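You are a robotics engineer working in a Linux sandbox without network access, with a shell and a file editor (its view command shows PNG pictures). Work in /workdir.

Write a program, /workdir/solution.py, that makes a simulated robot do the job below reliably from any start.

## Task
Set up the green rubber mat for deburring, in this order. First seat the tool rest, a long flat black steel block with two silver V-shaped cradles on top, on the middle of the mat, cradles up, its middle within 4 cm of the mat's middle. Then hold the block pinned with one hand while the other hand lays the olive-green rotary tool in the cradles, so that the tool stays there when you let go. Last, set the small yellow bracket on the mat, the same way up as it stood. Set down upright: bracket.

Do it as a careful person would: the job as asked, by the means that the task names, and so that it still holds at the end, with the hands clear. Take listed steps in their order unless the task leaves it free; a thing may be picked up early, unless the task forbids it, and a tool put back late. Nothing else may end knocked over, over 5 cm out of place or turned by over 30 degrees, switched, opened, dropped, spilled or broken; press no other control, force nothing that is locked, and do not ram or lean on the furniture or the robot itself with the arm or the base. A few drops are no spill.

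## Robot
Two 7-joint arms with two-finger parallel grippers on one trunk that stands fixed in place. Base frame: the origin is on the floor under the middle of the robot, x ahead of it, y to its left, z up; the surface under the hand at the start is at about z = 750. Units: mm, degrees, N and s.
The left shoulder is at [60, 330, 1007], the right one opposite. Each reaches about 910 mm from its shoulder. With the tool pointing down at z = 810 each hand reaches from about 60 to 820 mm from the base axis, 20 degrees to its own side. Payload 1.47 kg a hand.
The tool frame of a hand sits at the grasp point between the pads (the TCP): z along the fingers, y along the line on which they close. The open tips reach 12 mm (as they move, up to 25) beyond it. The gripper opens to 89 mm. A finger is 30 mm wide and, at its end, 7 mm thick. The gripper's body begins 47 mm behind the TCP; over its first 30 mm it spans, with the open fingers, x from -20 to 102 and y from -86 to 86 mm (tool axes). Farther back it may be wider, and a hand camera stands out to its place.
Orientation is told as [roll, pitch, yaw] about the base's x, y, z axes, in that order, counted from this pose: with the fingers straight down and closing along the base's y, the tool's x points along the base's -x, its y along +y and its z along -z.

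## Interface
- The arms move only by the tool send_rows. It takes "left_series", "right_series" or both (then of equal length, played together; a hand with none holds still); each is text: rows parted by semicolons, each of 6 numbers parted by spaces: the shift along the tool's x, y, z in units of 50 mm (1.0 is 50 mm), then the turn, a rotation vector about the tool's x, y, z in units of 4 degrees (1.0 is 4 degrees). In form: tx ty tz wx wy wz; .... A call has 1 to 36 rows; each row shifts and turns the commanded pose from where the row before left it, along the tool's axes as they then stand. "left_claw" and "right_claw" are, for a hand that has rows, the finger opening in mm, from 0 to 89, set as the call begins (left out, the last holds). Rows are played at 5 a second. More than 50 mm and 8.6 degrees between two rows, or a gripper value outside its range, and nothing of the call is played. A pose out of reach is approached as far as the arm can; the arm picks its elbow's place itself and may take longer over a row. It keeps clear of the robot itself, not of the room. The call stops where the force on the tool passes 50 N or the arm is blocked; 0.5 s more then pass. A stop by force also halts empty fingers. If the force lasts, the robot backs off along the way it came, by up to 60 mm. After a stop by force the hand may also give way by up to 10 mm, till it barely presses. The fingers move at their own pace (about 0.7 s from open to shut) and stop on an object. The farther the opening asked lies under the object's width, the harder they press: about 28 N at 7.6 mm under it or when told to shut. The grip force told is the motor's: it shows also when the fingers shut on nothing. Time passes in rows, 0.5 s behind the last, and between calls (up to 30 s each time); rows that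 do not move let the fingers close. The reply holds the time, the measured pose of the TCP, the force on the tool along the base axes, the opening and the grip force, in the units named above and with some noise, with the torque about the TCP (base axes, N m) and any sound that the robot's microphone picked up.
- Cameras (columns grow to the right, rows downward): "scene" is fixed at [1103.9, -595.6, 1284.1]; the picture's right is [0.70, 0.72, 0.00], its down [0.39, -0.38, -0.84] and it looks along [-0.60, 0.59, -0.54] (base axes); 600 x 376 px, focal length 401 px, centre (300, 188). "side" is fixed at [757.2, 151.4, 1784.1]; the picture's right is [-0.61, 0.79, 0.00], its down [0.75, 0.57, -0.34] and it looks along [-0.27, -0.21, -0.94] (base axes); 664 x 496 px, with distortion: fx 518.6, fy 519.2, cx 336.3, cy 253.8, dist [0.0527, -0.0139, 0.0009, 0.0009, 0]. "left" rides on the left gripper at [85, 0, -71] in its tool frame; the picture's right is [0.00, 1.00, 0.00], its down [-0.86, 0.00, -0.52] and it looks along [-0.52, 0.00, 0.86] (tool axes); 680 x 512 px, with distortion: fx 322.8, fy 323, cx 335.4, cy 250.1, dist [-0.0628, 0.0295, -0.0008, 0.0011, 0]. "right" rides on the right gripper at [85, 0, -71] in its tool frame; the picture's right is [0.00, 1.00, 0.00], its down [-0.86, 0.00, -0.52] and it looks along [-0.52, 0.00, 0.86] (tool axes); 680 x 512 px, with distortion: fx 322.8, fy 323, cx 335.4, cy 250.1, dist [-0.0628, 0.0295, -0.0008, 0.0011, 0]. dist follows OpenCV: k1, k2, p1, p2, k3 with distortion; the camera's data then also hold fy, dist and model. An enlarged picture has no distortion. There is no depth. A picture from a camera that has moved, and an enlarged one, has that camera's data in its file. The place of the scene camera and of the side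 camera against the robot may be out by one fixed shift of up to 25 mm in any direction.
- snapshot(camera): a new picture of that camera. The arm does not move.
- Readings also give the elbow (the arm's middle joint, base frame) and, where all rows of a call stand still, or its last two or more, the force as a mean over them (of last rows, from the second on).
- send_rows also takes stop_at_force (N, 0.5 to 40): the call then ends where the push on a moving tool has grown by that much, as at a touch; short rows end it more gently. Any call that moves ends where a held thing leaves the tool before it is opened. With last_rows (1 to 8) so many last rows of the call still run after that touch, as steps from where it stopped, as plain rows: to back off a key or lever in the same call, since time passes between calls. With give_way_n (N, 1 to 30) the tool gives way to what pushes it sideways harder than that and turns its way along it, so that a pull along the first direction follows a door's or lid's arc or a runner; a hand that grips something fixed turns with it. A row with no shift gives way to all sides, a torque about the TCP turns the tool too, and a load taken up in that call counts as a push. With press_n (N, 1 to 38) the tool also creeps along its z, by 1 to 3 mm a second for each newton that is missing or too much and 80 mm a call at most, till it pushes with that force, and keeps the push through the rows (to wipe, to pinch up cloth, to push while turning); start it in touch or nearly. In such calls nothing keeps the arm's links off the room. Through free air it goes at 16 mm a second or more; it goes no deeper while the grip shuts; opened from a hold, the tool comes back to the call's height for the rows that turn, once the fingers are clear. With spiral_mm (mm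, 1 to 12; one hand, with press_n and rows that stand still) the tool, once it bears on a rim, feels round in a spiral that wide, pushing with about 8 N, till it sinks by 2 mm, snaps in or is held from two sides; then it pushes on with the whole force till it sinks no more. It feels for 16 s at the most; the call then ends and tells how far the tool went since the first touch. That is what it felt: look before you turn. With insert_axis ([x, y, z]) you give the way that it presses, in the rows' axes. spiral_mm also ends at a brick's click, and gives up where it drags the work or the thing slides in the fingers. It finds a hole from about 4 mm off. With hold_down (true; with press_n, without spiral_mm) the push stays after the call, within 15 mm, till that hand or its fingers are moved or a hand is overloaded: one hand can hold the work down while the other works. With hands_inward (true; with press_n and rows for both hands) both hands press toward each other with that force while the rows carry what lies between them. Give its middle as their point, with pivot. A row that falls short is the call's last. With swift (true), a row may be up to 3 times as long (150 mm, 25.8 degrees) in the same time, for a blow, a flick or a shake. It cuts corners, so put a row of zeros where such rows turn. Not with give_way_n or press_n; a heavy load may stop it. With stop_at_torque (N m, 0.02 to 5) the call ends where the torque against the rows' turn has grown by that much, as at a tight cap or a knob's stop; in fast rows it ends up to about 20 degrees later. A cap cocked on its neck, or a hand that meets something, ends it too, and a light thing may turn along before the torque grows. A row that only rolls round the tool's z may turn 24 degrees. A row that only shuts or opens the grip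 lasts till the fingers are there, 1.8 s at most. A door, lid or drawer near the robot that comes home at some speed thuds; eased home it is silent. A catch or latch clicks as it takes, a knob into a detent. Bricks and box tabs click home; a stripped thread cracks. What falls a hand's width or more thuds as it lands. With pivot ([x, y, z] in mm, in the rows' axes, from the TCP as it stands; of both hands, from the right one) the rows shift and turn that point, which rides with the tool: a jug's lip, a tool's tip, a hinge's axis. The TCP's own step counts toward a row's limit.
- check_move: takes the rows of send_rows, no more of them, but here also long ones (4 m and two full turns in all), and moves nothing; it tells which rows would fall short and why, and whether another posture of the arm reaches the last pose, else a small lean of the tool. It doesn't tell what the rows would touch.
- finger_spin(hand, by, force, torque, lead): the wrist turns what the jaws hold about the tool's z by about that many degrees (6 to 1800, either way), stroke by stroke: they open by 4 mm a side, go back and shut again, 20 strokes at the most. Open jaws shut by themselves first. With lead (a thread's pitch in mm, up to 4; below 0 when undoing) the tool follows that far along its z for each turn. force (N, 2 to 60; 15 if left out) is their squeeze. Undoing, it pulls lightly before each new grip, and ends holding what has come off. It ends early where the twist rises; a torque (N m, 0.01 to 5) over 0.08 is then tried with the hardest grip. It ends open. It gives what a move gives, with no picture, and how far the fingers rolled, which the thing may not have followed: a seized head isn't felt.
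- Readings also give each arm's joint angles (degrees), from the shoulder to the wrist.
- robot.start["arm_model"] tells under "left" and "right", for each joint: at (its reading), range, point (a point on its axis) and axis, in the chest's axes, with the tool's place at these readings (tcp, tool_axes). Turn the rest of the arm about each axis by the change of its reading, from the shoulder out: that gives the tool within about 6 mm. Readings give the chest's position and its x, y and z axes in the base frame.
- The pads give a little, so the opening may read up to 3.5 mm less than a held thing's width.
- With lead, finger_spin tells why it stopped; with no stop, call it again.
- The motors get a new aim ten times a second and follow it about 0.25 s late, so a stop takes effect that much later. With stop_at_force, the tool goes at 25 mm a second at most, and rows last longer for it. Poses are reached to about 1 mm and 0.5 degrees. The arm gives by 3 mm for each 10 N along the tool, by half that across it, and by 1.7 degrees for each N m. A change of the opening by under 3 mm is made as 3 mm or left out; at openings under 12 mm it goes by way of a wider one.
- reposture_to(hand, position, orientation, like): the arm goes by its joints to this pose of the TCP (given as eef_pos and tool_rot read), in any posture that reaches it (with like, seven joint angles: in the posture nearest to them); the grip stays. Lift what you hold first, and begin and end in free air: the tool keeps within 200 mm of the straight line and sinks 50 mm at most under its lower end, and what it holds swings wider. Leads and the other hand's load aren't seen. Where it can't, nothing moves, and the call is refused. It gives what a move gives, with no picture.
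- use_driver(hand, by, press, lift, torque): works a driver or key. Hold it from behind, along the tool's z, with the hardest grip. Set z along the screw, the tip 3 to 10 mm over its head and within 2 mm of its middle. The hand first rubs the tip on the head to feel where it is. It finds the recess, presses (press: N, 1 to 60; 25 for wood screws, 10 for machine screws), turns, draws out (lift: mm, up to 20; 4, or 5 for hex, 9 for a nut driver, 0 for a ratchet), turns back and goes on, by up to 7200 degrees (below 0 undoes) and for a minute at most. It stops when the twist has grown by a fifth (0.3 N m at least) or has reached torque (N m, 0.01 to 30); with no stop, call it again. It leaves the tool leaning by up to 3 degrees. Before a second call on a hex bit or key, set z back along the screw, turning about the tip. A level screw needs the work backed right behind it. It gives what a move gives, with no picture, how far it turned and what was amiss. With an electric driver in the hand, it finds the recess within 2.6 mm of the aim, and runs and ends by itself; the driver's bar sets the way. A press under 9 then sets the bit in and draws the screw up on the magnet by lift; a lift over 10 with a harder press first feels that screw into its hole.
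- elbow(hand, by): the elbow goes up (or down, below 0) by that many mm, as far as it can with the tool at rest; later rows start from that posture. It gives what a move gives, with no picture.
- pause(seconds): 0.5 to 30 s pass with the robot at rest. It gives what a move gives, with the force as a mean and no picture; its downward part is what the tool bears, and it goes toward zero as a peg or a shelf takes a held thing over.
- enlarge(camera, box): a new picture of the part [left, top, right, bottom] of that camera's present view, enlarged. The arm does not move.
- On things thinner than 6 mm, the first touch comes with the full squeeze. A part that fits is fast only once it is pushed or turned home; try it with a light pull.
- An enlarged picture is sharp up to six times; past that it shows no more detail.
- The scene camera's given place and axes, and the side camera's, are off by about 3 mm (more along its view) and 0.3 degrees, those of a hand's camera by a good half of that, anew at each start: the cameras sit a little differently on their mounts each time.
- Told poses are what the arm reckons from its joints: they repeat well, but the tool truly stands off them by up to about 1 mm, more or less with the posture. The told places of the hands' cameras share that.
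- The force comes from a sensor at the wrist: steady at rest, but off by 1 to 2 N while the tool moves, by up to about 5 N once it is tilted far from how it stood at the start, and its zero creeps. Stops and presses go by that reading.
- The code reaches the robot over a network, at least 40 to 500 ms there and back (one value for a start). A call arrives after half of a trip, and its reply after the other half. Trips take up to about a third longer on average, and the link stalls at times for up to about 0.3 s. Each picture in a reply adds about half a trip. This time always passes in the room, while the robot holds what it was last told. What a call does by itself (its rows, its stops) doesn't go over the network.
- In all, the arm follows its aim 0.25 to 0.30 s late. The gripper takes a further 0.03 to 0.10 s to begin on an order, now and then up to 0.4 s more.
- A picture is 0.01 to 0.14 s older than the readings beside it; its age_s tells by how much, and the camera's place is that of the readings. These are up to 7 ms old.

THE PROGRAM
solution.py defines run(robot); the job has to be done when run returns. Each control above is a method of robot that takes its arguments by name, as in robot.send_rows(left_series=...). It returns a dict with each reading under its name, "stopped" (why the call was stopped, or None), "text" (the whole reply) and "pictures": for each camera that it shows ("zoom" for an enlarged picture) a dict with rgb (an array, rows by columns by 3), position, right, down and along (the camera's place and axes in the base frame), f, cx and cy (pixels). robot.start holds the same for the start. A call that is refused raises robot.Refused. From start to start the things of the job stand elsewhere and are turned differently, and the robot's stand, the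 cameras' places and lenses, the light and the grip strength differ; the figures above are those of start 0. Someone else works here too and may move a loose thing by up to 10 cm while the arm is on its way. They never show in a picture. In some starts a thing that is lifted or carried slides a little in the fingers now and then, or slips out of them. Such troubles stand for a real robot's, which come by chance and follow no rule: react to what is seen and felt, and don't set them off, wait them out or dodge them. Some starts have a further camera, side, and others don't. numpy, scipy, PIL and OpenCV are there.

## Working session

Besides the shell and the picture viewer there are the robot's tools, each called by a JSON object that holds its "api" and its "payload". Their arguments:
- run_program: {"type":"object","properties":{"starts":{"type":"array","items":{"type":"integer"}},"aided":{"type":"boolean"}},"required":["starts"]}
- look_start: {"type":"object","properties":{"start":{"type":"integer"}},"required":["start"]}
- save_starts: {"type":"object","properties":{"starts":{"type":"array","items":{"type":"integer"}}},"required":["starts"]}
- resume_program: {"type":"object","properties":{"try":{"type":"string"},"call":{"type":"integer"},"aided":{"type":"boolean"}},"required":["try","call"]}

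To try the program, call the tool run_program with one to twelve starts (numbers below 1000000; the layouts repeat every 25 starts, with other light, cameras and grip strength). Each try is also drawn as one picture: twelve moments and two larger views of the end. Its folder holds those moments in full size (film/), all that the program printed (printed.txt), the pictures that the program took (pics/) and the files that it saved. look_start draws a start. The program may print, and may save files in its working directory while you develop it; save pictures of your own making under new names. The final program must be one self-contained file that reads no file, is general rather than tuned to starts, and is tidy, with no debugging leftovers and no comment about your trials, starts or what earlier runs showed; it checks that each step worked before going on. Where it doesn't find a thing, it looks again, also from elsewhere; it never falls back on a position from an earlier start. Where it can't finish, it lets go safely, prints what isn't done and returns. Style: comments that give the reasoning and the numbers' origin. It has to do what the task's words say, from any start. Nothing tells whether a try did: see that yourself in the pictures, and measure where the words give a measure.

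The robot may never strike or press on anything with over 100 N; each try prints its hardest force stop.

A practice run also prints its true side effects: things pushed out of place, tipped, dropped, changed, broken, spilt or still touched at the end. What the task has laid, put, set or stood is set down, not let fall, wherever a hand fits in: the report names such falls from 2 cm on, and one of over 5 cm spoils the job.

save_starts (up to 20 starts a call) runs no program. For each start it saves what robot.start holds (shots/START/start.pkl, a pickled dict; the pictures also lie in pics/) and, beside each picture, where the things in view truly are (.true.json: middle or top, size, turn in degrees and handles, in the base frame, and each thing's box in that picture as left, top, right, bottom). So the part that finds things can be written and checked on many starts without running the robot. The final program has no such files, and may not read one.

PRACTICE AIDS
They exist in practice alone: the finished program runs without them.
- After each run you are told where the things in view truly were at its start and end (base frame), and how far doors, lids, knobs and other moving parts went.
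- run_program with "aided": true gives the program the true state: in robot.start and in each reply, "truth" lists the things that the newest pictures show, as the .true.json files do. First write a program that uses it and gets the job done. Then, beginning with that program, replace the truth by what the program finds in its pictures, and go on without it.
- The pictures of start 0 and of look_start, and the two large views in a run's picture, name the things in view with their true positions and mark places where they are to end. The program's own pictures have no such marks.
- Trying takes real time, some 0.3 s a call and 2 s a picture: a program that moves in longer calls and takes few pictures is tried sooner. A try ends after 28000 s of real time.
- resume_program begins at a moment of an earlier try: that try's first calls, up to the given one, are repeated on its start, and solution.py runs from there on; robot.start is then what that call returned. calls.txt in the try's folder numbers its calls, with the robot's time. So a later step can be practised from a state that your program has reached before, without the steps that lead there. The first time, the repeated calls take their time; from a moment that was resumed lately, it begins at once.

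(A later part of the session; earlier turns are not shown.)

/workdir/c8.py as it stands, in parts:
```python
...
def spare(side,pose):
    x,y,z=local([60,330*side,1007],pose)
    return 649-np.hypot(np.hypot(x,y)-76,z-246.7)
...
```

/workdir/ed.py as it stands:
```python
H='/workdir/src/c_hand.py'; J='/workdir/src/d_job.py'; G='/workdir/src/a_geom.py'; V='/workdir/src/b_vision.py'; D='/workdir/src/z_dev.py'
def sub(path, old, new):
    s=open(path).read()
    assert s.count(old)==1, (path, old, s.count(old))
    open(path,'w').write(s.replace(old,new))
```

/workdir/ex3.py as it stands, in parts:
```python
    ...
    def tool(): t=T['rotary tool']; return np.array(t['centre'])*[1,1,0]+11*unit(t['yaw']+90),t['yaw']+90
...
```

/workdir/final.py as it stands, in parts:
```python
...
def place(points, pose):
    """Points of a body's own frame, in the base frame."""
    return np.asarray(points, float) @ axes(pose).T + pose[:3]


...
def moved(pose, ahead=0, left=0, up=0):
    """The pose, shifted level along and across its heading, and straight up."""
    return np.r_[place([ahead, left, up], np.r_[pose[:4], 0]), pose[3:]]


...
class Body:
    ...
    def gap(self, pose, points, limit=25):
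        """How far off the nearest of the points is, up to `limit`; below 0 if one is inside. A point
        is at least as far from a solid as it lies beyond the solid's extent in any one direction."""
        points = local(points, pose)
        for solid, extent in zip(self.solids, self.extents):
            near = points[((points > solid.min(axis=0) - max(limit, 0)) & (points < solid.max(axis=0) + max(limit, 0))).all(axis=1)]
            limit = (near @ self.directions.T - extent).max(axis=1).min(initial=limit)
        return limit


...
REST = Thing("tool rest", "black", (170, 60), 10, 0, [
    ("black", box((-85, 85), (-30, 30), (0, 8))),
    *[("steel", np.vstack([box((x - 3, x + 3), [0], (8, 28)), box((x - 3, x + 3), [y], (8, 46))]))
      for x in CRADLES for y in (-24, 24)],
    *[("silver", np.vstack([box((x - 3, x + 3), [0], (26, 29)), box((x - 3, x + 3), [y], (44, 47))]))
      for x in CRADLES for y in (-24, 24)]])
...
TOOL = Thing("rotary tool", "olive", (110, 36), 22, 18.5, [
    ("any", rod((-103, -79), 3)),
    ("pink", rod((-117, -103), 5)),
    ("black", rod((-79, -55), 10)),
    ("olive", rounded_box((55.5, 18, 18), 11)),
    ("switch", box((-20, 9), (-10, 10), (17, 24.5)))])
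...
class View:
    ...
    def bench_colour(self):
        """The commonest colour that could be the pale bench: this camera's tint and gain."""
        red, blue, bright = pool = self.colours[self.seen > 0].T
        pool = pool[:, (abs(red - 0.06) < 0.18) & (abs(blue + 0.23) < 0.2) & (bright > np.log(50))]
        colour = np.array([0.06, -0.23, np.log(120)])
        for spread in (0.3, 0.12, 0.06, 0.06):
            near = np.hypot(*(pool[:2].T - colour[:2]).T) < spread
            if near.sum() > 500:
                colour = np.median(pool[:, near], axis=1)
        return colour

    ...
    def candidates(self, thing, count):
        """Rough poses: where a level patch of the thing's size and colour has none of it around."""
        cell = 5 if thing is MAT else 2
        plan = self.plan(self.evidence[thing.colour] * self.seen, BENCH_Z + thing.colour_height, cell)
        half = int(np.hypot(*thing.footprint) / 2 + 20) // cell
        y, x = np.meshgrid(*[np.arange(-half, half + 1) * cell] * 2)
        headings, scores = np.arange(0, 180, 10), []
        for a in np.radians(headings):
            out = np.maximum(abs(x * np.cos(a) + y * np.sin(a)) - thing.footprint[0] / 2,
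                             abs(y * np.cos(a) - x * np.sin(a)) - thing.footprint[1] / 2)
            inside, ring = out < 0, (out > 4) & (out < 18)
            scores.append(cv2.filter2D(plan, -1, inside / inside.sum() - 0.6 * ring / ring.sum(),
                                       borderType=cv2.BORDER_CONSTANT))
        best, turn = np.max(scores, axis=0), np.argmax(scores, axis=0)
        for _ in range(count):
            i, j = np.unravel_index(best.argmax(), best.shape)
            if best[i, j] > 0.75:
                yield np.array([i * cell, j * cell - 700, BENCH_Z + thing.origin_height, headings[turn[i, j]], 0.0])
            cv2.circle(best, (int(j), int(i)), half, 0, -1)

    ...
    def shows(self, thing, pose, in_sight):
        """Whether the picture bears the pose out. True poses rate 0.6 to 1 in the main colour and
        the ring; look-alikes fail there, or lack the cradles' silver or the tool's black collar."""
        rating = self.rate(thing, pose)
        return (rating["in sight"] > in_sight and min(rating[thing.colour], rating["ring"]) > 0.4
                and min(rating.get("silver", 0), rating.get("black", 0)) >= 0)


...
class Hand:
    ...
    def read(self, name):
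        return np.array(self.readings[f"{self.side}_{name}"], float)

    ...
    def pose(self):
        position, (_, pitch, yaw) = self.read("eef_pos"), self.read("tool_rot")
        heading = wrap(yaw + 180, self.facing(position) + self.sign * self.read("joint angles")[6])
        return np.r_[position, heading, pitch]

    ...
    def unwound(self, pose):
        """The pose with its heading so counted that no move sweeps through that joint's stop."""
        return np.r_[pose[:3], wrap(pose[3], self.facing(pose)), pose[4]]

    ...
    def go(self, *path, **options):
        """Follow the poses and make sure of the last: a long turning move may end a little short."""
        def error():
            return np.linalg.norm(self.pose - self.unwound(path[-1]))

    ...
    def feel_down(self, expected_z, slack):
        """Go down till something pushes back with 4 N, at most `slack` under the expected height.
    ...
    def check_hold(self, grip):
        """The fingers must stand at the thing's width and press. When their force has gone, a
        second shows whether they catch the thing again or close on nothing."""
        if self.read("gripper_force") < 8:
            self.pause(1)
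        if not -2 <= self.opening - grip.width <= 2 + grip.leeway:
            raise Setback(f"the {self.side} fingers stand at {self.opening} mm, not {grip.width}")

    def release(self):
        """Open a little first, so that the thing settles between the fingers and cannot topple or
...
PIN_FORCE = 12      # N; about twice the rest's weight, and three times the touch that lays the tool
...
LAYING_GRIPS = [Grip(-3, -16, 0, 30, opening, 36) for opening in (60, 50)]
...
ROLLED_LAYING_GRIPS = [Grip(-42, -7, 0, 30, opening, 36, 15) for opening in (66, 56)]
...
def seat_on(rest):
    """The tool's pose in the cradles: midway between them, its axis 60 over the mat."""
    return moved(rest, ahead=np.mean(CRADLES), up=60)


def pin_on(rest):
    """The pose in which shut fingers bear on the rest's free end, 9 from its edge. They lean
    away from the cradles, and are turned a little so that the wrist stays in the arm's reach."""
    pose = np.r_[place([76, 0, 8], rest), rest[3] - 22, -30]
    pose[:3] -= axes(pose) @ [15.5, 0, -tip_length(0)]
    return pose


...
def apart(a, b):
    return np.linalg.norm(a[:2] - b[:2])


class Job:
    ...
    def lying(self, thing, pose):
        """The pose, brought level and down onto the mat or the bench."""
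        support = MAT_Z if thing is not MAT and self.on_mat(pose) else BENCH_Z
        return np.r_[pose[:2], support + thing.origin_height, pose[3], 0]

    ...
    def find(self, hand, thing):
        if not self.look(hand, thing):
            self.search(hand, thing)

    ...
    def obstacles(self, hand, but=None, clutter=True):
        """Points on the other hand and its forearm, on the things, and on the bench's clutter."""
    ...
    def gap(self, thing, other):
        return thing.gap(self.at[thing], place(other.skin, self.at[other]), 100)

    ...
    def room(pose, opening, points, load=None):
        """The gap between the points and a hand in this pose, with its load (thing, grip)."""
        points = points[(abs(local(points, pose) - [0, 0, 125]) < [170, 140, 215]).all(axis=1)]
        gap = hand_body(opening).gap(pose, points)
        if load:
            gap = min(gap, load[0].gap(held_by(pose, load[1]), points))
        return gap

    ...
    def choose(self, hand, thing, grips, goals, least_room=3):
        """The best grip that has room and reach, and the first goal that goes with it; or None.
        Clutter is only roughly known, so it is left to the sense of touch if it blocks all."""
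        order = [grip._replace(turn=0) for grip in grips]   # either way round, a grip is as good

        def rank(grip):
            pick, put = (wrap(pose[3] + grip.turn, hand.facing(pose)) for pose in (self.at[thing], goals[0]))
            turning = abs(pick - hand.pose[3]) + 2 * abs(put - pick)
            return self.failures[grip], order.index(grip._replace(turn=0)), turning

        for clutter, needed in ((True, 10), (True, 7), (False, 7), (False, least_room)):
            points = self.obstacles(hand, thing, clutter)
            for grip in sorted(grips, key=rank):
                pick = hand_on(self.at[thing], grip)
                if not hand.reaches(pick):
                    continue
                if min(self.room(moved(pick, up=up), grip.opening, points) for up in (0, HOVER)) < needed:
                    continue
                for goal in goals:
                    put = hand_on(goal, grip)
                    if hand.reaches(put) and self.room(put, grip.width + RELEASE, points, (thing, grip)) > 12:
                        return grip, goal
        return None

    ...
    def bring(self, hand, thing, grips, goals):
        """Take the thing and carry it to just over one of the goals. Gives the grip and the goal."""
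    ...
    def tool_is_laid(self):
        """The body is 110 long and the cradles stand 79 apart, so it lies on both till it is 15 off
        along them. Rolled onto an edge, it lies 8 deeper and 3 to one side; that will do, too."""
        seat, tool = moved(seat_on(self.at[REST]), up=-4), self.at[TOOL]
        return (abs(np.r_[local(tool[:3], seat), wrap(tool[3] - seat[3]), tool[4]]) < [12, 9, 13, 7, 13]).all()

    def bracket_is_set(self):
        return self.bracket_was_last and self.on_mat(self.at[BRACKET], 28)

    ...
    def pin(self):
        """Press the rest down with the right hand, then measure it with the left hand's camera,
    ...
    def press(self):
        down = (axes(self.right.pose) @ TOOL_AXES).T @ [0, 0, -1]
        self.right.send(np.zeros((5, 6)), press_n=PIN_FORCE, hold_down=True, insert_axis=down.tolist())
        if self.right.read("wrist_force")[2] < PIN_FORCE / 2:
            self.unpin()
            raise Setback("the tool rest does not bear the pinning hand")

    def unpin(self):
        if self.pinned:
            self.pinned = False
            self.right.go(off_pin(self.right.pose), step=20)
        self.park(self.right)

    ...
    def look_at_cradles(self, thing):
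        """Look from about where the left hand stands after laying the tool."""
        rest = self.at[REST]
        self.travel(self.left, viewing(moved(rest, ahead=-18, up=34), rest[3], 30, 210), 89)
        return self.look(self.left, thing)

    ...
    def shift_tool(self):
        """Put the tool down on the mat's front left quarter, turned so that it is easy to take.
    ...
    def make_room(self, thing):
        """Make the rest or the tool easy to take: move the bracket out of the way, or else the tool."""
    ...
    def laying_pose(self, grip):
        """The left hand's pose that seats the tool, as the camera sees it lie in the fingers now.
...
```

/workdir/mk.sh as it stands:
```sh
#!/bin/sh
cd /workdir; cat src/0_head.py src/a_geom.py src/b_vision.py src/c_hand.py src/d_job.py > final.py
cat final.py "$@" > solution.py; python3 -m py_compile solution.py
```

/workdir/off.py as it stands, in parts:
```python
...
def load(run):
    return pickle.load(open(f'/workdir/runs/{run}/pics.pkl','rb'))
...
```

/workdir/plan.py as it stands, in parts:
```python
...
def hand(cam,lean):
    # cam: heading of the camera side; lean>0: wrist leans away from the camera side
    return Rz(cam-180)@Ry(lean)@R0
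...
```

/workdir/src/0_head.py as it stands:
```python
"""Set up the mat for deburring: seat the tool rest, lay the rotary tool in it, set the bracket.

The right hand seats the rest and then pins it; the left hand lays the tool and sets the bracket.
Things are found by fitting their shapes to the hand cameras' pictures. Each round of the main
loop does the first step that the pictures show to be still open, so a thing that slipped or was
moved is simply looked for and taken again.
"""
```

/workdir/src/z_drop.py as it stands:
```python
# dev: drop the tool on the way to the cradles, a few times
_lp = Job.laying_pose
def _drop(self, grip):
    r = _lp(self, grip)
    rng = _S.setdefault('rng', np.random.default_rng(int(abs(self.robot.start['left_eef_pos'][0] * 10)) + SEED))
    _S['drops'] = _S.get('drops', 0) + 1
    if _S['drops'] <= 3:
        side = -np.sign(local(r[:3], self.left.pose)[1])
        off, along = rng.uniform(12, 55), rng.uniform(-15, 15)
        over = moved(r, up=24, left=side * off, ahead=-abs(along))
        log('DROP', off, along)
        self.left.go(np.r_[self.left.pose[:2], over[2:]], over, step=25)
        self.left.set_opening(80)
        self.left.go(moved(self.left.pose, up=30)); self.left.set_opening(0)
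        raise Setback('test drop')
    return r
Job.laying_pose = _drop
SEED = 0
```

```bash
cd /workdir && awk 'length>118 {print FILENAME": "FNR": "length}' src/0_head.py src/a_geom.py src/b_vision.py src/c_hand.py src/d_job.py; python3 -m pyflakes final.py 2>&1 | head; sed -n 385,600p src/d_job.py
```

```text
src/a_geom.py: 97: 132
python3.13: No module named pyflakes
                hand.feel_down(BENCH_Z + 20, 5)
                hand.release()
            hand.load = None
        if hand.pose[2] < BENCH_Z + 80 and not (self.pinned and hand is self.right):
            hand.go(moved(hand.pose, up=HOVER), step=25)

    # ---------------------------------------------------------------- the three steps

    def rest_is_seated(self):
        """The task allows 40 from the mat's middle; 7 of that are left for errors of sight."""
        rest = self.at[REST]
        workable = abs(wrap(rest[3] + 65)) < 15 and self.rest_reach(rest) > 4
        return apart(rest, self.at[MAT]) < 33 and (workable or self.tool_is_laid())

    def tool_is_laid(self):
        """The body is 110 long and the cradles stand 79 apart, so it lies on both till it is 15 off
        along them. Rolled onto an edge, it lies 8 deeper and 3 to one side; that will do, too."""
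        seat, tool = moved(seat_on(self.at[REST]), up=-4), self.at[TOOL]
        return (abs(np.r_[local(tool[:3], seat), wrap(tool[3] - seat[3]), tool[4]]) < [12, 9, 13, 7, 13]).all()

    def bracket_is_set(self):
        return self.bracket_was_last and self.on_mat(self.at[BRACKET], 28)

    def seat_rest(self):
        self.unpin()
        self.park(self.left)
        goals = [self.rest_goal()]
        if self.gap(REST, TOOL) > 5 and self.choose(self.right, REST, REST_GRIPS, goals):
            self.shift(self.right, REST, REST_GRIPS, goals)
        else:
            self.make_room(REST)

    def pin(self):
        """Press the rest down with the right hand, then measure it with the left hand's camera,
        which will also see the tool: that camera's errors then cancel when the two are matched."""
        pose = pin_on(self.at[REST])
        self.travel(self.right, off_pin(pose), 0)
        self.right.go(moved(pose, up=12), step=25)
        self.unsure.add(REST)
        if not self.right.feel_down(pose[2], 5) or abs(self.right.pose[2] - pose[2]) > 4:
            raise Setback("the pinning fingers missed the tool rest's plate")
        self.pinned = True
        self.press()
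        self.overview()
        if not self.look_at_cradles(REST) or apart(pin_on(self.at[REST]), self.right.pose) > 9:
            self.unpin()
            raise Setback("the tool rest is not where it was pinned")

    def press(self):
        down = (axes(self.right.pose) @ TOOL_AXES).T @ [0, 0, -1]
        self.right.send(np.zeros((5, 6)), press_n=PIN_FORCE, hold_down=True, insert_axis=down.tolist())
        if self.right.read("wrist_force")[2] < PIN_FORCE / 2:
            self.unpin()
            raise Setback("the tool rest does not bear the pinning hand")

    def unpin(self):
        if self.pinned:
            self.pinned = False
            self.right.go(off_pin(self.right.pose), step=20)
        self.park(self.right)

    def overview(self):
        """Look over the whole mat, in case it or anything on it has been moved."""
        self.travel(self.left, np.r_[self.over_bench(-190, 130, 260), -35, 30], 89)
        self.look(self.left, MAT)

    def look_at_cradles(self, thing):
        """Look from about where the left hand stands after laying the tool."""
        rest = self.at[REST]
        self.travel(self.left, viewing(moved(rest, ahead=-18, up=34), rest[3], 30, 210), 89)
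        return self.look(self.left, thing)

    def crowds_middle(self, tool):
        """Whether a tool in this pose leaves too little room for the fingers that seat the rest."""
        return TOOL.gap(tool, place(REST.skin, self.rest_goal()), 100) < 40

    def shift_tool(self):
        """Put the tool down on the mat's front left quarter, turned so that it is easy to take.
        The right hand steps in where the left one has no room or reach."""
        self.unpin()
        spots = self.at[MAT][:2] + np.array(list(product((-150, -110), (40, 100, 160))))
        goals = self.places(TOOL, spots, (-40, -90, 20), self.at[TOOL])
        goals = [goal for goal in goals if not self.crowds_middle(goal)]
        grips = MIDDLE_GRIPS + END_GRIPS if self.shape[TOOL] is TOOL else END_GRIPS
        if not self.is_aloft(TOOL):
            grips = grips + COLLAR_GRIPS
        if self.choose(self.left, TOOL, grips, goals):
            self.shift(self.left, TOOL, grips, goals)
        else:
            self.park(self.left)
            self.shift(self.right, TOOL, grips, goals)

    def bracket_places(self, spots, near):
        return self.places(BRACKET, spots, self.at[BRACKET][3] + np.array([0, -45, 45]), near)

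    def make_room(self, thing):
        """Make the rest or the tool easy to take: move the bracket out of the way, or else the tool."""
        spots = [spot for spot in self.map.spots(self.map.bench, 40) if apart(spot, self.at[thing]) > 150]
        goals = self.bracket_places(spots, self.at[BRACKET])
        in_the_way = self.gap(BRACKET, thing) < 50 or self.on_mat(self.at[BRACKET])
        if in_the_way and self.choose(self.left, BRACKET, BRACKET_GRIPS, goals):
            self.shift(self.left, BRACKET, BRACKET_GRIPS, goals)
        elif self.gap(TOOL, thing) < 50 or self.crowds_middle(self.at[TOOL]):
            self.shift_tool()
        else:
            raise Setback(f"the {thing.name} or its place is out of reach")

    def laying_pose(self, grip):
        """The left hand's pose that seats the tool, as the camera sees it lie in the fingers now.
        The camera tells its tilt to 3 degrees, so only what goes beyond that is taken out."""
        hand, view = self.left.pose, self.view("left")
        expected = held_by(hand, grip)
        tool, _ = view.fit(self.shape[TOOL], expected, [0, 1, 2, 4])
        slide = np.r_[local(tool[:3], expected), tool[4] - expected[4]]
        if view.rate(TOOL, tool)["olive"] < 0.1 or (abs(slide) > [12, 7, 12, 10]).any():
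            raise Setback("the rotary tool has slid too far in the fingers")
        seat = np.r_[seat_on(self.at[REST])[:4], np.clip(tool[4], -3, 3)]
        return np.r_[place(local(hand[:3], tool), seat), hand[3:] + seat[3:] - tool[3:]]

    def lay_tool(self):
        left, seat = self.left, seat_on(self.at[REST])
        # From afar, a tool in the cradles looks much like one on the mat beside them.
        if apart(self.at[TOOL], seat) < 70 and self.look_at_cradles(TOOL) and self.tool_is_laid():
            return
        grips = LAYING_GRIPS if self.shape[TOOL] is TOOL else ROLLED_LAYING_GRIPS
        beside = sorted((self.lying(TOOL, moved(seat, left=side)) for side in (-105, 105)),
                        key=lambda pose: apart(pose, self.at[TOOL]))
        if not self.pinned:
            if self.gap(REST, TOOL) < 5 or self.room(pin_on(self.at[REST]), 0, place(TOOL.skin, self.at[TOOL])) < 10:
                return self.shift_tool()
            return self.pin()
        if not self.choose(left, TOOL, grips, beside, least_room=7):
            return self.make_room(TOOL)
        grip, _ = self.bring(left, TOOL, grips, beside)
        # The cradles' tips stand 6 over the seated tool's underside; cross them with 18 to spare.
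        over = moved(self.laying_pose(grip), up=24)
        left.go(np.r_[left.pose[:2], over[2:]], over, step=25)
        left.check_hold(grip)
        laying = self.laying_pose(grip)
        left.go(np.r_[laying[:2], over[2], laying[3:]])
        if self.right.read("wrist_force")[2] < PIN_FORCE / 2:
            self.press()
        left.feel_down(laying[2] + 4, 17)
        left.release()
        self.at[TOOL] = seat
        self.find(left, TOOL)
        if self.tool_is_laid():
            self.unpin()
            self.find(left, TOOL)

    def set_bracket(self):
        """The bracket goes in front of the tool, well inside the mat."""
        self.unpin()
        spots = [spot for spot in self.map.spots(self.map.mat, 45) if self.on_mat(np.r_[spot, MAT_Z], 55)]
        self.shift(self.left, BRACKET, BRACKET_GRIPS, self.bracket_places(spots, self.over_bench(-110, 30, 0)))
        self.bracket_was_last = True

    def open_steps(self):
        """The steps that are not done, as far as the pictures have shown, in the task's order."""
        steps_left = [("seat the tool rest", self.seat_rest, (REST,), self.rest_is_seated),
                      ("lay the rotary tool", self.lay_tool, (REST, TOOL), self.tool_is_laid),
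                      ("set the bracket", self.set_bracket, (BRACKET,), self.bracket_is_set)]
        return [(name, step) for name, step, things, is_done in steps_left
                if self.map is None or self.unsure.intersection(things) or not is_done()]

    def advance(self):
        """Do the next thing that is needed. True once a last look has found all done."""
        if self.map is None:
            self.survey()
        for thing in (TOOL, BRACKET, REST):
            if thing in self.unsure:
                self.find(self.right if thing is REST and not self.pinned else self.left, thing)
        if self.open_steps():
            self.bracket_was_last = False
            self.open_steps()[0][1]()
            return False
        self.unpin()
        self.overview()
        return not self.open_steps()


def run(robot):
    job = Job(robot)
    for _ in range(40):     # an untroubled job takes five rounds; the others are for setbacks
        try:
            for hand in (job.left, job.right):
                job.let_go(hand)
            if job.advance():
                print("Done: the rest is seated, the tool lies in its cradles and the bracket stands on the mat.")
                return
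        except (Setback, robot.Refused) as setback:
            print(f"Setback: {setback}")
    for ending in (lambda: job.let_go(job.left), job.unpin, lambda: job.let_go(job.right)):
        try:
            ending()
        except (Setback, robot.Refused) as setback:
            print(f"Setback: {setback}")
    print("Not done:", ", ".join(name for name, _ in job.open_steps()))
```

```bash
cd /workdir && python3 - <<'E'
from ed import *
sub(G,'''            near = points[((points > solid.min(axis=0) - max(limit, 0)) & (points < solid.max(axis=0) + max(limit, 0))).all(axis=1)]
''','''            low, high = solid.min(axis=0) - max(limit, 0), solid.max(axis=0) + max(limit, 0)
            near = points[((points > low) & (points < high)).all(axis=1)]
''')
sub(J,'''        order = [grip._replace(turn=0) for grip in grips]''','''        if not goals:
            return None
        order = [grip._replace(turn=0) for grip in grips]''')
s=open(J).read()
a=s.index('    def lay_tool(self):'); b=s.index('    def set_bracket')
s=s[:a]+'''    def cradle_tool(self, grips, beside):
        """Carry the tool low to the pinned rest's side, lift it over and set it into the cradles."""
        left = self.left
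        grip, _ = self.bring(left, TOOL, grips, beside)
        # The cradles' tips stand 6 over the seated tool's underside; cross them with 18 to spare.
        over = moved(self.laying_pose(grip), up=24)
        left.go(np.r_[left.pose[:2], over[2:]], over, step=25)
        left.check_hold(grip)
        laying = self.laying_pose(grip)
        left.go(np.r_[laying[:2], over[2], laying[3:]])
        if self.right.read("wrist_force")[2] < PIN_FORCE / 2:
            self.press()
        left.feel_down(laying[2] + 4, 17)       # deep enough for a tool that lies on an edge
        left.release()
        self.at[TOOL] = seat_on(self.at[REST])
        self.find(left, TOOL)
        if self.tool_is_laid():                 # it also has to stay there when the rest is let go
            self.unpin()
            self.find(left, TOOL)

    def lay_tool(self):
        """Do the next part of this step: clear the way, pin the rest, or lay the tool."""
        rest, seat = self.at[REST], seat_on(self.at[REST])
        # From afar, a tool in the cradles looks much like one on the mat beside them.
        if apart(self.at[TOOL], seat) < 70 and self.look_at_cradles(TOOL) and self.tool_is_laid():
            return
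        grips = LAYING_GRIPS if self.shape[TOOL] is TOOL else ROLLED_LAYING_GRIPS
        beside = sorted((self.lying(TOOL, moved(seat, left=side)) for side in (-105, 105)),
                        key=lambda pose: apart(pose, self.at[TOOL]))
        if self.pinned and self.choose(self.left, TOOL, grips, beside, least_room=7):
            self.cradle_tool(grips, beside)
        elif self.pinned:
            self.make_room(TOOL)
        elif self.gap(REST, TOOL) > 5 and self.room(pin_on(rest), 0, place(TOOL.skin, self.at[TOOL])) > 10:
            self.pin()
        else:
            self.shift_tool()

'''+s[b:]
open(J,'w').write(s)
E
sh mk.sh; sed -n '/^# -* job/,/three steps/p' final.py
```

```text
# --------------------------------------------------------------------------------------- job

LIFT = 16           # things are carried just clear of the mat and of leads, so a slip is harmless
PIN_FORCE = 12      # N; about twice the rest's weight, and three times the touch that lays the tool

# Grips are listed best first. The rest is taken across its plate, between the cradles.
REST_GRIPS = [Grip(x, 0.3, turn, lean, opening, 60)
              for lean in (0, 15) for opening in (80, 72) for x in (0, -12, 12) for turn in (0, 180)]
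# The tool is taken by its sides at its centre of weight, clear of the switch on top. The hand
# leans toward the tool's tip, which leaves room for the pinning hand behind the tool's rear.
LAYING_GRIPS = [Grip(-3, -16, 0, 30, opening, 36) for opening in (60, 50)]
# A tool that has rolled may have its switch at the side, so it is taken near an end, where the
# fingertips have to stay above a cradle. If it lies on an edge, it is 51 across.
ROLLED_LAYING_GRIPS = [Grip(-42, -7, 0, 30, opening, 36, 15) for opening in (66, 56)]
# A tool that lies awkwardly is taken in any way that fits, and first put down in a better place.
MIDDLE_GRIPS = [Grip(x, tips, turn, lean, opening, 36) for tips in (-16, -5) for x in (-3, -18, 12)
                for opening in (56, 48) for lean in (15, 0, 30) for turn in (0, 180)]
END_GRIPS = [Grip(x, tips, turn, lean, opening, 36, 15) for tips in (-16, -7, -3) for opening in (66, 56)
             for x, turn, lean in (*product((31, -42), (0, 180), [0]), (31, 180, 30), (-42, 0, 30))]
COLLAR_GRIPS = [Grip(-75, tips, turn, lean, opening, 20) for tips in (-13, -6) for opening in (40, 30)
                for turn, lean in ((0, 0), (180, 0), (0, 30))]
# The bracket is taken across its width, or by its gusset where there is no room beside it.
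BRACKET_GRIPS = [Grip(x, tips, turn, lean, opening, width) for lean in (0, 20)
                 for x, tips, opening, width in ((-6, 2, 50, 30), (-6, 2, 44, 30), (4, 7.5, 20, 4))
                 for turn in (0, 180)]


def seat_on(rest):
    """The tool's pose in the cradles: midway between them, its axis 60 over the mat."""
    return moved(rest, ahead=np.mean(CRADLES), up=60)


def pin_on(rest):
    """The pose in which shut fingers bear on the rest's free end, 9 from its edge. They lean
    away from the cradles, and are turned a little so that the wrist stays in the arm's reach."""
    pose = np.r_[place([76, 0, 8], rest), rest[3] - 22, -30]
    pose[:3] -= axes(pose) @ [15.5, 0, -tip_length(0)]
    return pose


def off_pin(pose):
    """Where the pinning hand comes from and goes to: back along its fingers, and toward the robot."""
    return moved(pose, ahead=40, left=-18, up=70)


def viewing(point, heading, lean, distance):
    """The hand pose whose camera has the point in the middle of its picture, at that distance."""
    pose = np.r_[point[:3], heading, lean]
    pose[:3] -= axes(pose) @ (np.array([85, 0, 71]) + distance * np.array([-0.52, 0, -0.86]))
    return pose


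def apart(a, b):
    return np.linalg.norm(a[:2] - b[:2])


class Job:
    def __init__(self, robot):
        self.robot = robot
        self.readings = dict(robot.start)
        self.left, self.right = (Hand(robot, side, self.readings) for side in ("left", "right"))
        self.bench_colours = {}     # for each camera
        self.map = None
        self.at = {}                # each thing's pose as last seen
        self.shape = {thing: thing for thing in (MAT, REST, TOOL, BRACKET)}     # and how it looked
        self.unsure = set()         # things that may no longer be there
        self.failures = Counter()   # of each grip
        self.pinned = False
        self.bracket_was_last = False

    # ---------------------------------------------------------------- seeing

    def view(self, camera, picture=None):
        if picture is None:
            reply = self.robot.snapshot(camera=camera)
            self.readings.update(reply)
            picture = reply["pictures"][camera]
        view = View(picture)
        for hand in (self.left, self.right):
            view.hide(hand_body(hand.opening), hand.pose, 0 if hand.load else 4)
        if self.map is None or camera not in self.bench_colours:    # wide views show it best
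            self.bench_colours[camera] = view.bench_colour()
        view.classify(self.bench_colours[camera])
        return view

    def on_mat(self, pose, margin=0):
        return (abs(local(pose[:3], self.at[MAT])[:2]) < np.array(MAT.footprint) / 2 - margin).all()

    def lying(self, thing, pose):
        """The pose, brought level and down onto the mat or the bench."""
        support = MAT_Z if thing is not MAT and self.on_mat(pose) else BENCH_Z
        return np.r_[pose[:2], support + thing.origin_height, pose[3], 0]

    def is_aloft(self, thing):
        return self.at[thing][2] > MAT_Z + thing.origin_height + 15

    def settle(self, view, thing, guess):
        """The best pose near the guess, and its score. Only the rest can hold a tool aloft."""
        pose, score = view.fit(thing, self.lying(thing, guess))
        if thing in (TOOL, ROLLED_TOOL) and REST in self.at and apart(guess, self.at[REST]) < 170:
            aloft, better = max((view.fit(thing, first, [0, 1, 2, 3, 4]) for first in (guess, pose)),
                                key=lambda fit: fit[1])
            if aloft[2] > pose[2] + 7 and REST.gap(self.at[REST], place(TOOL.skin, aloft)) < 10:
                return aloft, better
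        return pose, score

    def recognise(self, view, thing):
        """The thing's pose in this view, or None. Where it was last seen, part of it will do."""
        guesses = [(self.at[thing], 0.35)] if thing in self.at else []
        if thing is TOOL and REST in self.at:
            guesses.append((seat_on(self.at[REST]), 0.6))
        turns = {MAT: [0], BRACKET: range(0, 360, 60)}.get(thing, [0, 180])
        for rough in view.candidates(thing, 4):
            # What stands behind the mat or far to its sides is not part of this work place.
            if thing is MAT or (rough[0] < self.at[MAT][0] + 230 and abs(rough[1] - self.at[MAT][1]) < 520):
                guesses += [(rough + [0, 0, 0, turn, 0], 0.5 if thing is MAT else 0.75) for turn in turns]
        fits = [(*self.settle(view, self.shape[thing], guess), in_sight) for guess, in_sight in guesses]
        for pose, _, in_sight in sorted(fits, key=lambda fit: -fit[1]):
            # The tool's switch rates over 0.35 when it is on top, and about -0.45 when it is not.
            shape = ROLLED_TOOL if view.rate(thing, pose).get("switch", 0) < 0 else thing
            if shape is not self.shape[thing]:
                pose, _ = self.settle(view, shape, pose)
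            if view.shows(shape, pose, in_sight):
                self.shape[thing] = shape
                return pose
        return None

    def has_left(self, view, thing):
        """Whether the thing's place is in plain sight and the thing is not within 10 mm of it."""
        shape, last = self.shape[thing], self.at[thing]
        if view.rate(shape, last)["in sight"] < 0.9:
            return False
        pose, _ = view.fit(shape, last)
        return apart(pose, last) > 10 or not view.shows(shape, pose, 0.5)

    def study(self, view, *wanted):
        """Measure the wanted things, and any other that has left its place. True if all the
        wanted ones were found. Things come in the order in which they can hide one another."""
        self.unsure.update(wanted)
        for thing in (TOOL, BRACKET, REST, MAT):
            if thing in wanted or (thing in self.at and self.has_left(view, thing)):
                pose = self.recognise(view, thing)
                if pose is None:
                    self.unsure.add(thing)
                    continue
                self.at[thing] = pose
                self.unsure.discard(thing)
            if thing in self.at and thing not in self.unsure and thing is not MAT:
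                view.hide(thing, self.at[thing], 3)
        return self.unsure.isdisjoint(wanted)

    def look(self, hand, *wanted):
        return self.study(self.view(hand.side), *wanted)

    def over_bench(self, ahead, left, up):
        """A point counted from the mat's middle; till that is known, from well within reach."""
        return np.r_[self.at[MAT][:2] if MAT in self.at else (650, 0), BENCH_Z] + (ahead, left, up)

    def wide_views(self, hand):
        """High poses that take in the work place, the hand's own side first. With the camera
        toward the robot the hand looks ahead; with the camera away from it, straight down."""
        for ahead, turn, lean in ((-270, -155 * hand.sign, 0), (-180, 0, 30), (-300, 0, 20)):
            for side in (220, 380, 0) if hand is self.left else (-170, 0):
                point = self.over_bench(ahead, side, 300)
                yield np.r_[point, hand.facing(point) + turn, lean]

    def find(self, hand, thing):
        if not self.look(hand, thing):
            self.search(hand, thing)

    def search(self, hand, thing):
        """Look for the thing from above where it last was, then from far and wide."""
        last = self.at.get(thing)
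        above = [] if last is None else [viewing(last, hand.facing(last) + turn, 25, 270) for turn in (0, 60)]
        for pose in (*above, *self.wide_views(hand)):
            if hand.reaches(pose) and self.route(hand, pose, 89):
                self.travel(hand, pose, 89)
                if self.look(hand, thing):
                    return
        raise Setback(f"the {thing.name} is not to be seen")

    def survey(self):
        """Find the mat; then find the things, and map the bench, in a wide view from each hand."""
        if not any(self.study(self.view(camera, self.robot.start["pictures"][camera]), MAT)
                   for camera in ("left", "right", "scene")):
            self.find(self.left, MAT)
        views = []
        for hand, wanted in ((self.right, (MAT, REST)), (self.left, (MAT, TOOL, BRACKET))):
            self.travel(hand, next(self.wide_views(hand)), 89)
            views.append(self.view(hand.side))
            self.study(views[-1], *wanted)
        for hand, thing in ((self.right, REST), (self.left, TOOL), (self.left, BRACKET)):
            if thing not in self.at:
                self.find(hand, thing)
        for view, thing in product(views, (REST, TOOL, BRACKET)):
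            view.hide(thing, self.at[thing], 9)     # wide enough for their shadows and for errors
        self.map = BenchMap(views, self.at[MAT])

    # ---------------------------------------------------------------- planning

    def obstacles(self, hand, but=None, clutter=True):
        """Points on the other hand and its forearm, on the things, and on the bench's clutter."""
        other = self.right if hand is self.left else self.left
        forearm = np.linspace(place([0, 0, 247], other.pose), other.read("elbow"), 12)
        points = [place(hand_body(other.opening).skin[::3], other.pose),
                  *(forearm + corner for corner in box(*[(-32, 32)] * 3))]
        points += [place(thing.skin, pose) for thing, pose in self.at.items() if thing not in (MAT, but)]
        return np.vstack(points + ([self.map.clutter] if clutter and self.map else []))

    def gap(self, thing, other):
        return thing.gap(self.at[thing], place(other.skin, self.at[other]), 100)

    @staticmethod
    def room(pose, opening, points, load=None):
        """The gap between the points and a hand in this pose, with its load (thing, grip)."""
        points = points[(abs(local(points, pose) - [0, 0, 125]) < [170, 140, 215]).all(axis=1)]
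        gap = hand_body(opening).gap(pose, points)
        if load:
            gap = min(gap, load[0].gap(held_by(pose, load[1]), points))
        return gap

    def route(self, hand, goal, opening, load=None):
        """The cheapest path to the goal, or None. It may be direct, bend once, or go high.
        The cost is its length, plus a toll wherever it passes nearer than 25 to something."""
        start, goal = hand.pose, hand.unwound(goal)
        points = self.obstacles(hand, load and load[0])
        high = max(start[2], goal[2]) + (65 if load else 40)
        bends = [(start[0], goal[1]), (goal[0], start[1])]
        bends += [(start[:2] + goal[:2]) / 2 + shift for shift in product((-120, -60, 0, 60, 120), repeat=2)]
        options = []
        for a, b, surcharge in ((start, goal, 0), (np.r_[start[:2], high, start[3:]], np.r_[goal[:2], high, goal[3:]],
                                                   800 if load else 100)):
            options.append((surcharge + apart(a, b), [a, b]))
            for bend, share in product(bends, (0, 0.5, 1)):
                if not load or bend[0] >= min(a[0], b[0]):      # a load stays over the bench
                    via = np.r_[bend, (a + share * (b - a))[2:]]
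                    options.append((surcharge + 30 + apart(a, via) + apart(via, b), [a, via, b]))
        best, lowest = None, np.inf
        for cost, path in sorted(options, key=lambda option: option[0]):
            for pose in steps(path, 15, 7):
                if cost >= lowest:
                    break
                gap = self.room(pose, opening, points, load)
                cost += 0.2 * max(25 - gap, 0) ** 2 if gap > 2 and hand.spare_reach(pose) > 0 else np.inf
            if cost < lowest:
                best, lowest = path, cost
        if best:
            return best[1:] if best[0] is start else best + [goal]
        return None

    def choose(self, hand, thing, grips, goals, least_room=3):
        """The best grip that has room and reach, and the first goal that goes with it; or None.
        Clutter is only roughly known, so it is left to the sense of touch if it blocks all."""
        if not goals:
            return None
        order = [grip._replace(turn=0) for grip in grips]   # either way round, a grip is as good

        def rank(grip):
            pick, put = (wrap(pose[3] + grip.turn, hand.facing(pose)) for pose in (self.at[thing], goals[0]))
            turning = abs(pick - hand.pose[3]) + 2 * abs(put - pick)
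            return self.failures[grip], order.index(grip._replace(turn=0)), turning

        for clutter, needed in ((True, 10), (True, 7), (False, 7), (False, least_room)):
            points = self.obstacles(hand, thing, clutter)
            for grip in sorted(grips, key=rank):
                pick = hand_on(self.at[thing], grip)
                if not hand.reaches(pick):
                    continue
                if min(self.room(moved(pick, up=up), grip.opening, points) for up in (0, HOVER)) < needed:
                    continue
                for goal in goals:
                    put = hand_on(goal, grip)
                    if hand.reaches(put) and self.room(put, grip.width + RELEASE, points, (thing, grip)) > 12:
                        return grip, goal
        return None

    def rest_reach(self, rest):
        """The least reach that either arm has to spare for the work on a rest in this pose."""
        return min(self.right.spare_reach(pin_on(rest)),
                   self.left.spare_reach(hand_on(seat_on(rest), LAYING_GRIPS[0])))

    def rest_goal(self):
        """The mat's middle, or up to 29 nearer where the arms need that. The rest lies almost
        across the bench with its free end to the right, so each arm comes from its own side."""
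        shifts = (0, 0), (-8, 0), (-14, 0), (-20, 0), (-23, -9), (-29, 0), (-27, -11)
        goals = [np.r_[self.at[MAT][:2] + shift, MAT_Z, heading, 0] for shift in shifts for heading in (-68, -60)]
        return max(goals, key=lambda goal: min(12, self.rest_reach(goal) - 5,
                                               self.right.spare_reach(hand_on(goal, REST_GRIPS[0]))))

    def places(self, thing, spots, headings, near):
        """Poses for the thing on these spots, the nearest to a point first."""
        spots = sorted(spots, key=lambda spot: apart(spot, near))
        return [self.lying(thing, np.r_[spot, BENCH_Z, heading, 0]) for spot in spots for heading in headings]

    # ---------------------------------------------------------------- handling

    def steer(self, hand, goal, opening):
        path = self.route(hand, goal, max(opening, hand.opening))
        if path is None:
            raise Setback(f"the {hand.side} hand has no free way")
        hand.go(*path, opening=opening)

    def park(self, hand):
        """Wait high up by the mat's front corner: out of the other arm's way, yet not folded up."""
        point = self.over_bench(-280, 330 if hand is self.left else -200, 280)
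        point[0] = max(point[0], hand.shoulder[0] + 330)
        if np.linalg.norm(hand.pose[:3] - point) > 10:
            heading = np.clip(hand.pose[3], hand.facing(point) - 90, hand.facing(point) + 90)
            self.steer(hand, np.r_[point, heading, 0], hand.opening)

    def travel(self, hand, goal, opening):
        """Take an empty hand to the goal, with the arm in a posture that leaves it free to work."""
        if hand.is_twisted():
            self.park(hand)
            hand.untwist()
        self.steer(hand, goal, opening)

    def approach(self, hand, thing, grips, goals):
        """Hover over the grip, looking again till the thing is seen to lie right below."""
        for looks in range(6):
            choice = self.choose(hand, thing, grips, goals)
            if choice is None:
                raise Setback(f"there is no room to take the {thing.name}")
            grip, expected = choice[0], self.at[thing]
            hover = moved(hand_on(expected, grip), up=HOVER)
            if looks and np.linalg.norm(hand.unwound(hover) - hand.pose) < 10:
                return choice
            self.failures[grip] += 1            # stays counted if the hand can't get there, or see
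            self.travel(hand, hover, grip.opening)
            if not self.look(hand, thing):
                self.search(hand, thing)
                if apart(self.at[thing], expected) < 10:
                    continue
            self.failures[grip] -= 1
        raise Setback(f"the {thing.name} does not stay in one place")

    def take(self, hand, thing, grip):
        """Go down from the hover, grip and lift."""
        pick = hand_on(self.at[thing], grip)
        hand.go(moved(pick, up=HOVER), opening=grip.opening)
        self.unsure.add(thing)
        self.failures[grip] += 1                # stays counted if the fingers don't get hold
        if thing is REST:
            # Its plate is thin, so feel for the bench; then allow for the tips' arc as they close.
            arc = tip_length(grip.width) - tip_length(grip.opening) + grip.tip_height
            touched = hand.feel_down(pick[2] - arc, 5)
            if not touched or hand.pose[2] + arc > pick[2] + 4:
                raise Setback("the fingers did not find the bench beside the tool rest")
            hand.go(moved(hand.pose, up=arc))
        elif hand.feel_down(pick[2], 0) and hand.pose[2] > pick[2] + 6:
            raise Setback(f"something is in the way beside the {thing.name}")
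        hand.load = thing, grip
        hand.set_opening(0)
        hand.check_hold(grip)
        self.failures[grip] -= 1
        hand.go(moved(hand.pose, up=LIFT + 20 * self.is_aloft(thing)), step=10)     # a V is 20 deep
        hand.check_hold(grip)

    def bring(self, hand, thing, grips, goals):
        """Take the thing and carry it to just over one of the goals. Gives the grip and the goal."""
        grip, goal = self.approach(hand, thing, grips, goals)
        self.take(hand, thing, grip)
        path = self.route(hand, moved(hand_on(goal, grip), up=LIFT), grip.width, (thing, grip))
        if path is None:
            raise Setback(f"there is no free way for the {thing.name}")
        hand.go(*path, step=25)
        hand.check_hold(grip)
        return grip, goal

    def shift(self, hand, thing, grips, goals):
        """Take the thing, set it down at one of the goals and see how it stands there."""
        grip, goal = self.bring(hand, thing, grips, goals)
        hand.feel_down(hand_on(goal, grip)[2], 7)
        hand.release()
        self.at[thing] = goal
        self.find(hand, thing)

    def let_go(self, hand):
        """After a setback: set down what is still in the fingers, and rise from the bench."""
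        if hand.load:
            thing, grip = hand.load
            self.at[thing] = self.lying(thing, held_by(hand.pose, grip))    # where to look first
            hand.pause(1)                       # fingers that lost their hold are still closing
            if hand.opening > 1:
                hand.feel_down(BENCH_Z + 20, 5)
                hand.release()
            hand.load = None
        if hand.pose[2] < BENCH_Z + 80 and not (self.pinned and hand is self.right):
            hand.go(moved(hand.pose, up=HOVER), step=25)

    # ---------------------------------------------------------------- the three steps
```

```bash
cd /workdir && python3 - <<'E'
from ed import *
sub(V,'''        """The commonest colour that could be the pale bench: this camera's tint and gain."""''',
'''        """The commonest colour that could be the pale bench: this camera's tint and gain.
        The bench's beige is (0.06, -0.23) in redness and blueness; a tint adds up to 0.2."""''')
sub(V,'''            if best[i, j] > 0.75:
''','''            if best[i, j] > 0.75:       # a perfect patch scores 1.6
''')
sub(V,'''        """Whether the picture bears the pose out. True poses rate 0.6 to 1 in the main colour and
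        the ring; look-alikes fail there, or lack the cradles' silver or the tool's black collar."""''',
'''        """Whether the picture bears the pose out: 0.4 means that 70 % of the pixels agree. A thing of
        like colour fails in its outline, or lacks the cradles' silver or the tool's black collar."""''')
sub(J,'''            # The tool's switch rates over 0.35 when it is on top, and about -0.45 when it is not.
''','''            # A tool that shows no switch on top has rolled.
''')
sub(J,'''        """The best pose near the guess, and its score. Only the rest can hold a tool aloft."""''',
'''        """The best pose near the guess, and its score. Only the rest can hold a tool aloft,
        and then by its plate's 8 or more."""''')
sub(J,'''        """Points on the other hand and its forearm, on the things, and on the bench's clutter."""''',
'''        """Points on the other hand, on its 64 thick forearm, on the things and on the bench's clutter."""''')
sub(J,'''        """The gap between the points and a hand in this pose, with its load (thing, grip)."""
''','''        """The gap between the points and a hand in this pose, with its load (thing, grip).
        To save time, points outside a box round both are left out."""
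''')
sub(J,'''        """The cheapest path to the goal, or None. It may be direct, bend once, or go high.
        The cost is its length, plus a toll wherever it passes nearer than 25 to something."""
        start, goal = hand.pose, hand.unwound(goal)
        points = self.obstacles(hand, load and load[0])
        high = max(start[2], goal[2]) + (65 if load else 40)
''','''        """The cheapest path to the goal, or None. It may be direct, bend once, or go high, which a
        load does only as a last resort. The cost is the path's length, plus a toll wherever it
        passes nearer than 25 to something."""
        start, goal = hand.pose, hand.unwound(goal)
        points = self.obstacles(hand, load and load[0])
        lift, toll = (65, 800) if load else (40, 100)
        raised = [np.r_[end[:2], max(start[2], goal[2]) + lift, end[3:]] for end in (start, goal)]
''')
sub(J,'''        for a, b, surcharge in ((start, goal, 0), (np.r_[start[:2], high, start[3:]], np.r_[goal[:2], high, goal[3:]],
                                                   800 if load else 100)):
''','''        for a, b, surcharge in ((start, goal, 0), (*raised, toll)):
''')
sub(J,'''        """The best grip that has room and reach, and the first goal that goes with it; or None.
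        Clutter is only roughly known, so it is left to the sense of touch if it blocks all."""''',
'''        """The best grip that has room and reach, and the first goal that goes with it; or None.
        The room asked for falls from 10 to 3, the cameras' error. Clutter is only roughly known,
        so it is left to the sense of touch if it blocks all."""''')
sub(J,'''        """The mat's middle, or up to 29 nearer where the arms need that. The rest lies almost
        across the bench with its free end to the right, so each arm comes from its own side."""''',
'''        """The mat's middle, or up to 29 nearer where an arm would have under 12 of reach to spare.
        The rest lies almost along the bench with its free end to the right, so that each arm
        comes from its own side."""''')
sub(J,'''    def bracket_is_set(self):
''','''    def bracket_is_set(self):
        """All of its foot, whose corners are 27 from its middle, has to be on the mat."""
''')
sub(J,'''        beside = sorted((self.lying(TOOL, moved(seat, left=side)) for side in (-105, 105)),''',
'''        # 105 beside the rest's middle line, the open fingers clear its cradles.
        beside = sorted((self.lying(TOOL, moved(seat, left=side)) for side in (-105, 105)),''')
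sub(J,'''        """The left hand's pose that seats the tool, as the camera sees it lie in the fingers now.
        The camera tells its tilt to 3 degrees, so only what goes beyond that is taken out."""''',
'''        """The left hand's pose that seats the tool, as the camera sees it lie in the fingers now.
        The camera tells its tilt to 3 degrees, so only what goes beyond that is taken out.
        Slid by over 12, or 10 degrees, it would bring the fingers against a cradle or the pin."""''')
sub(J,'''    def press(self):
''','''    def press(self):
        """Push straight down for a second, and keep that push while the other hand works."""
''')
sub(J,'''class Job:
''','''class Job:
    """What is known of the work place, and the work on it."""

''')
sub(J,'''        """The bracket goes in front of the tool, well inside the mat."""''','''        """The bracket goes in front of the tool: 110 from the mat's middle, 75 inside its edge."""''')
sub(J,'''    def shift_tool(self):
        """Put''','''    def shift_tool(self):
        """Put''')
E
sh mk.sh src/z_dev.py src/z_drop.py; awk 'length>118 {print FNR": "length}' final.py; wc -l final.py; OMP_NUM_THREADS=1 python3 sim3.py 0 100
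```

```text
1136 final.py
95 r:too l:rot l:bra
3 r:too l:bra l:rot l:bra
2 l:rot r:too l:rot l:bra
```

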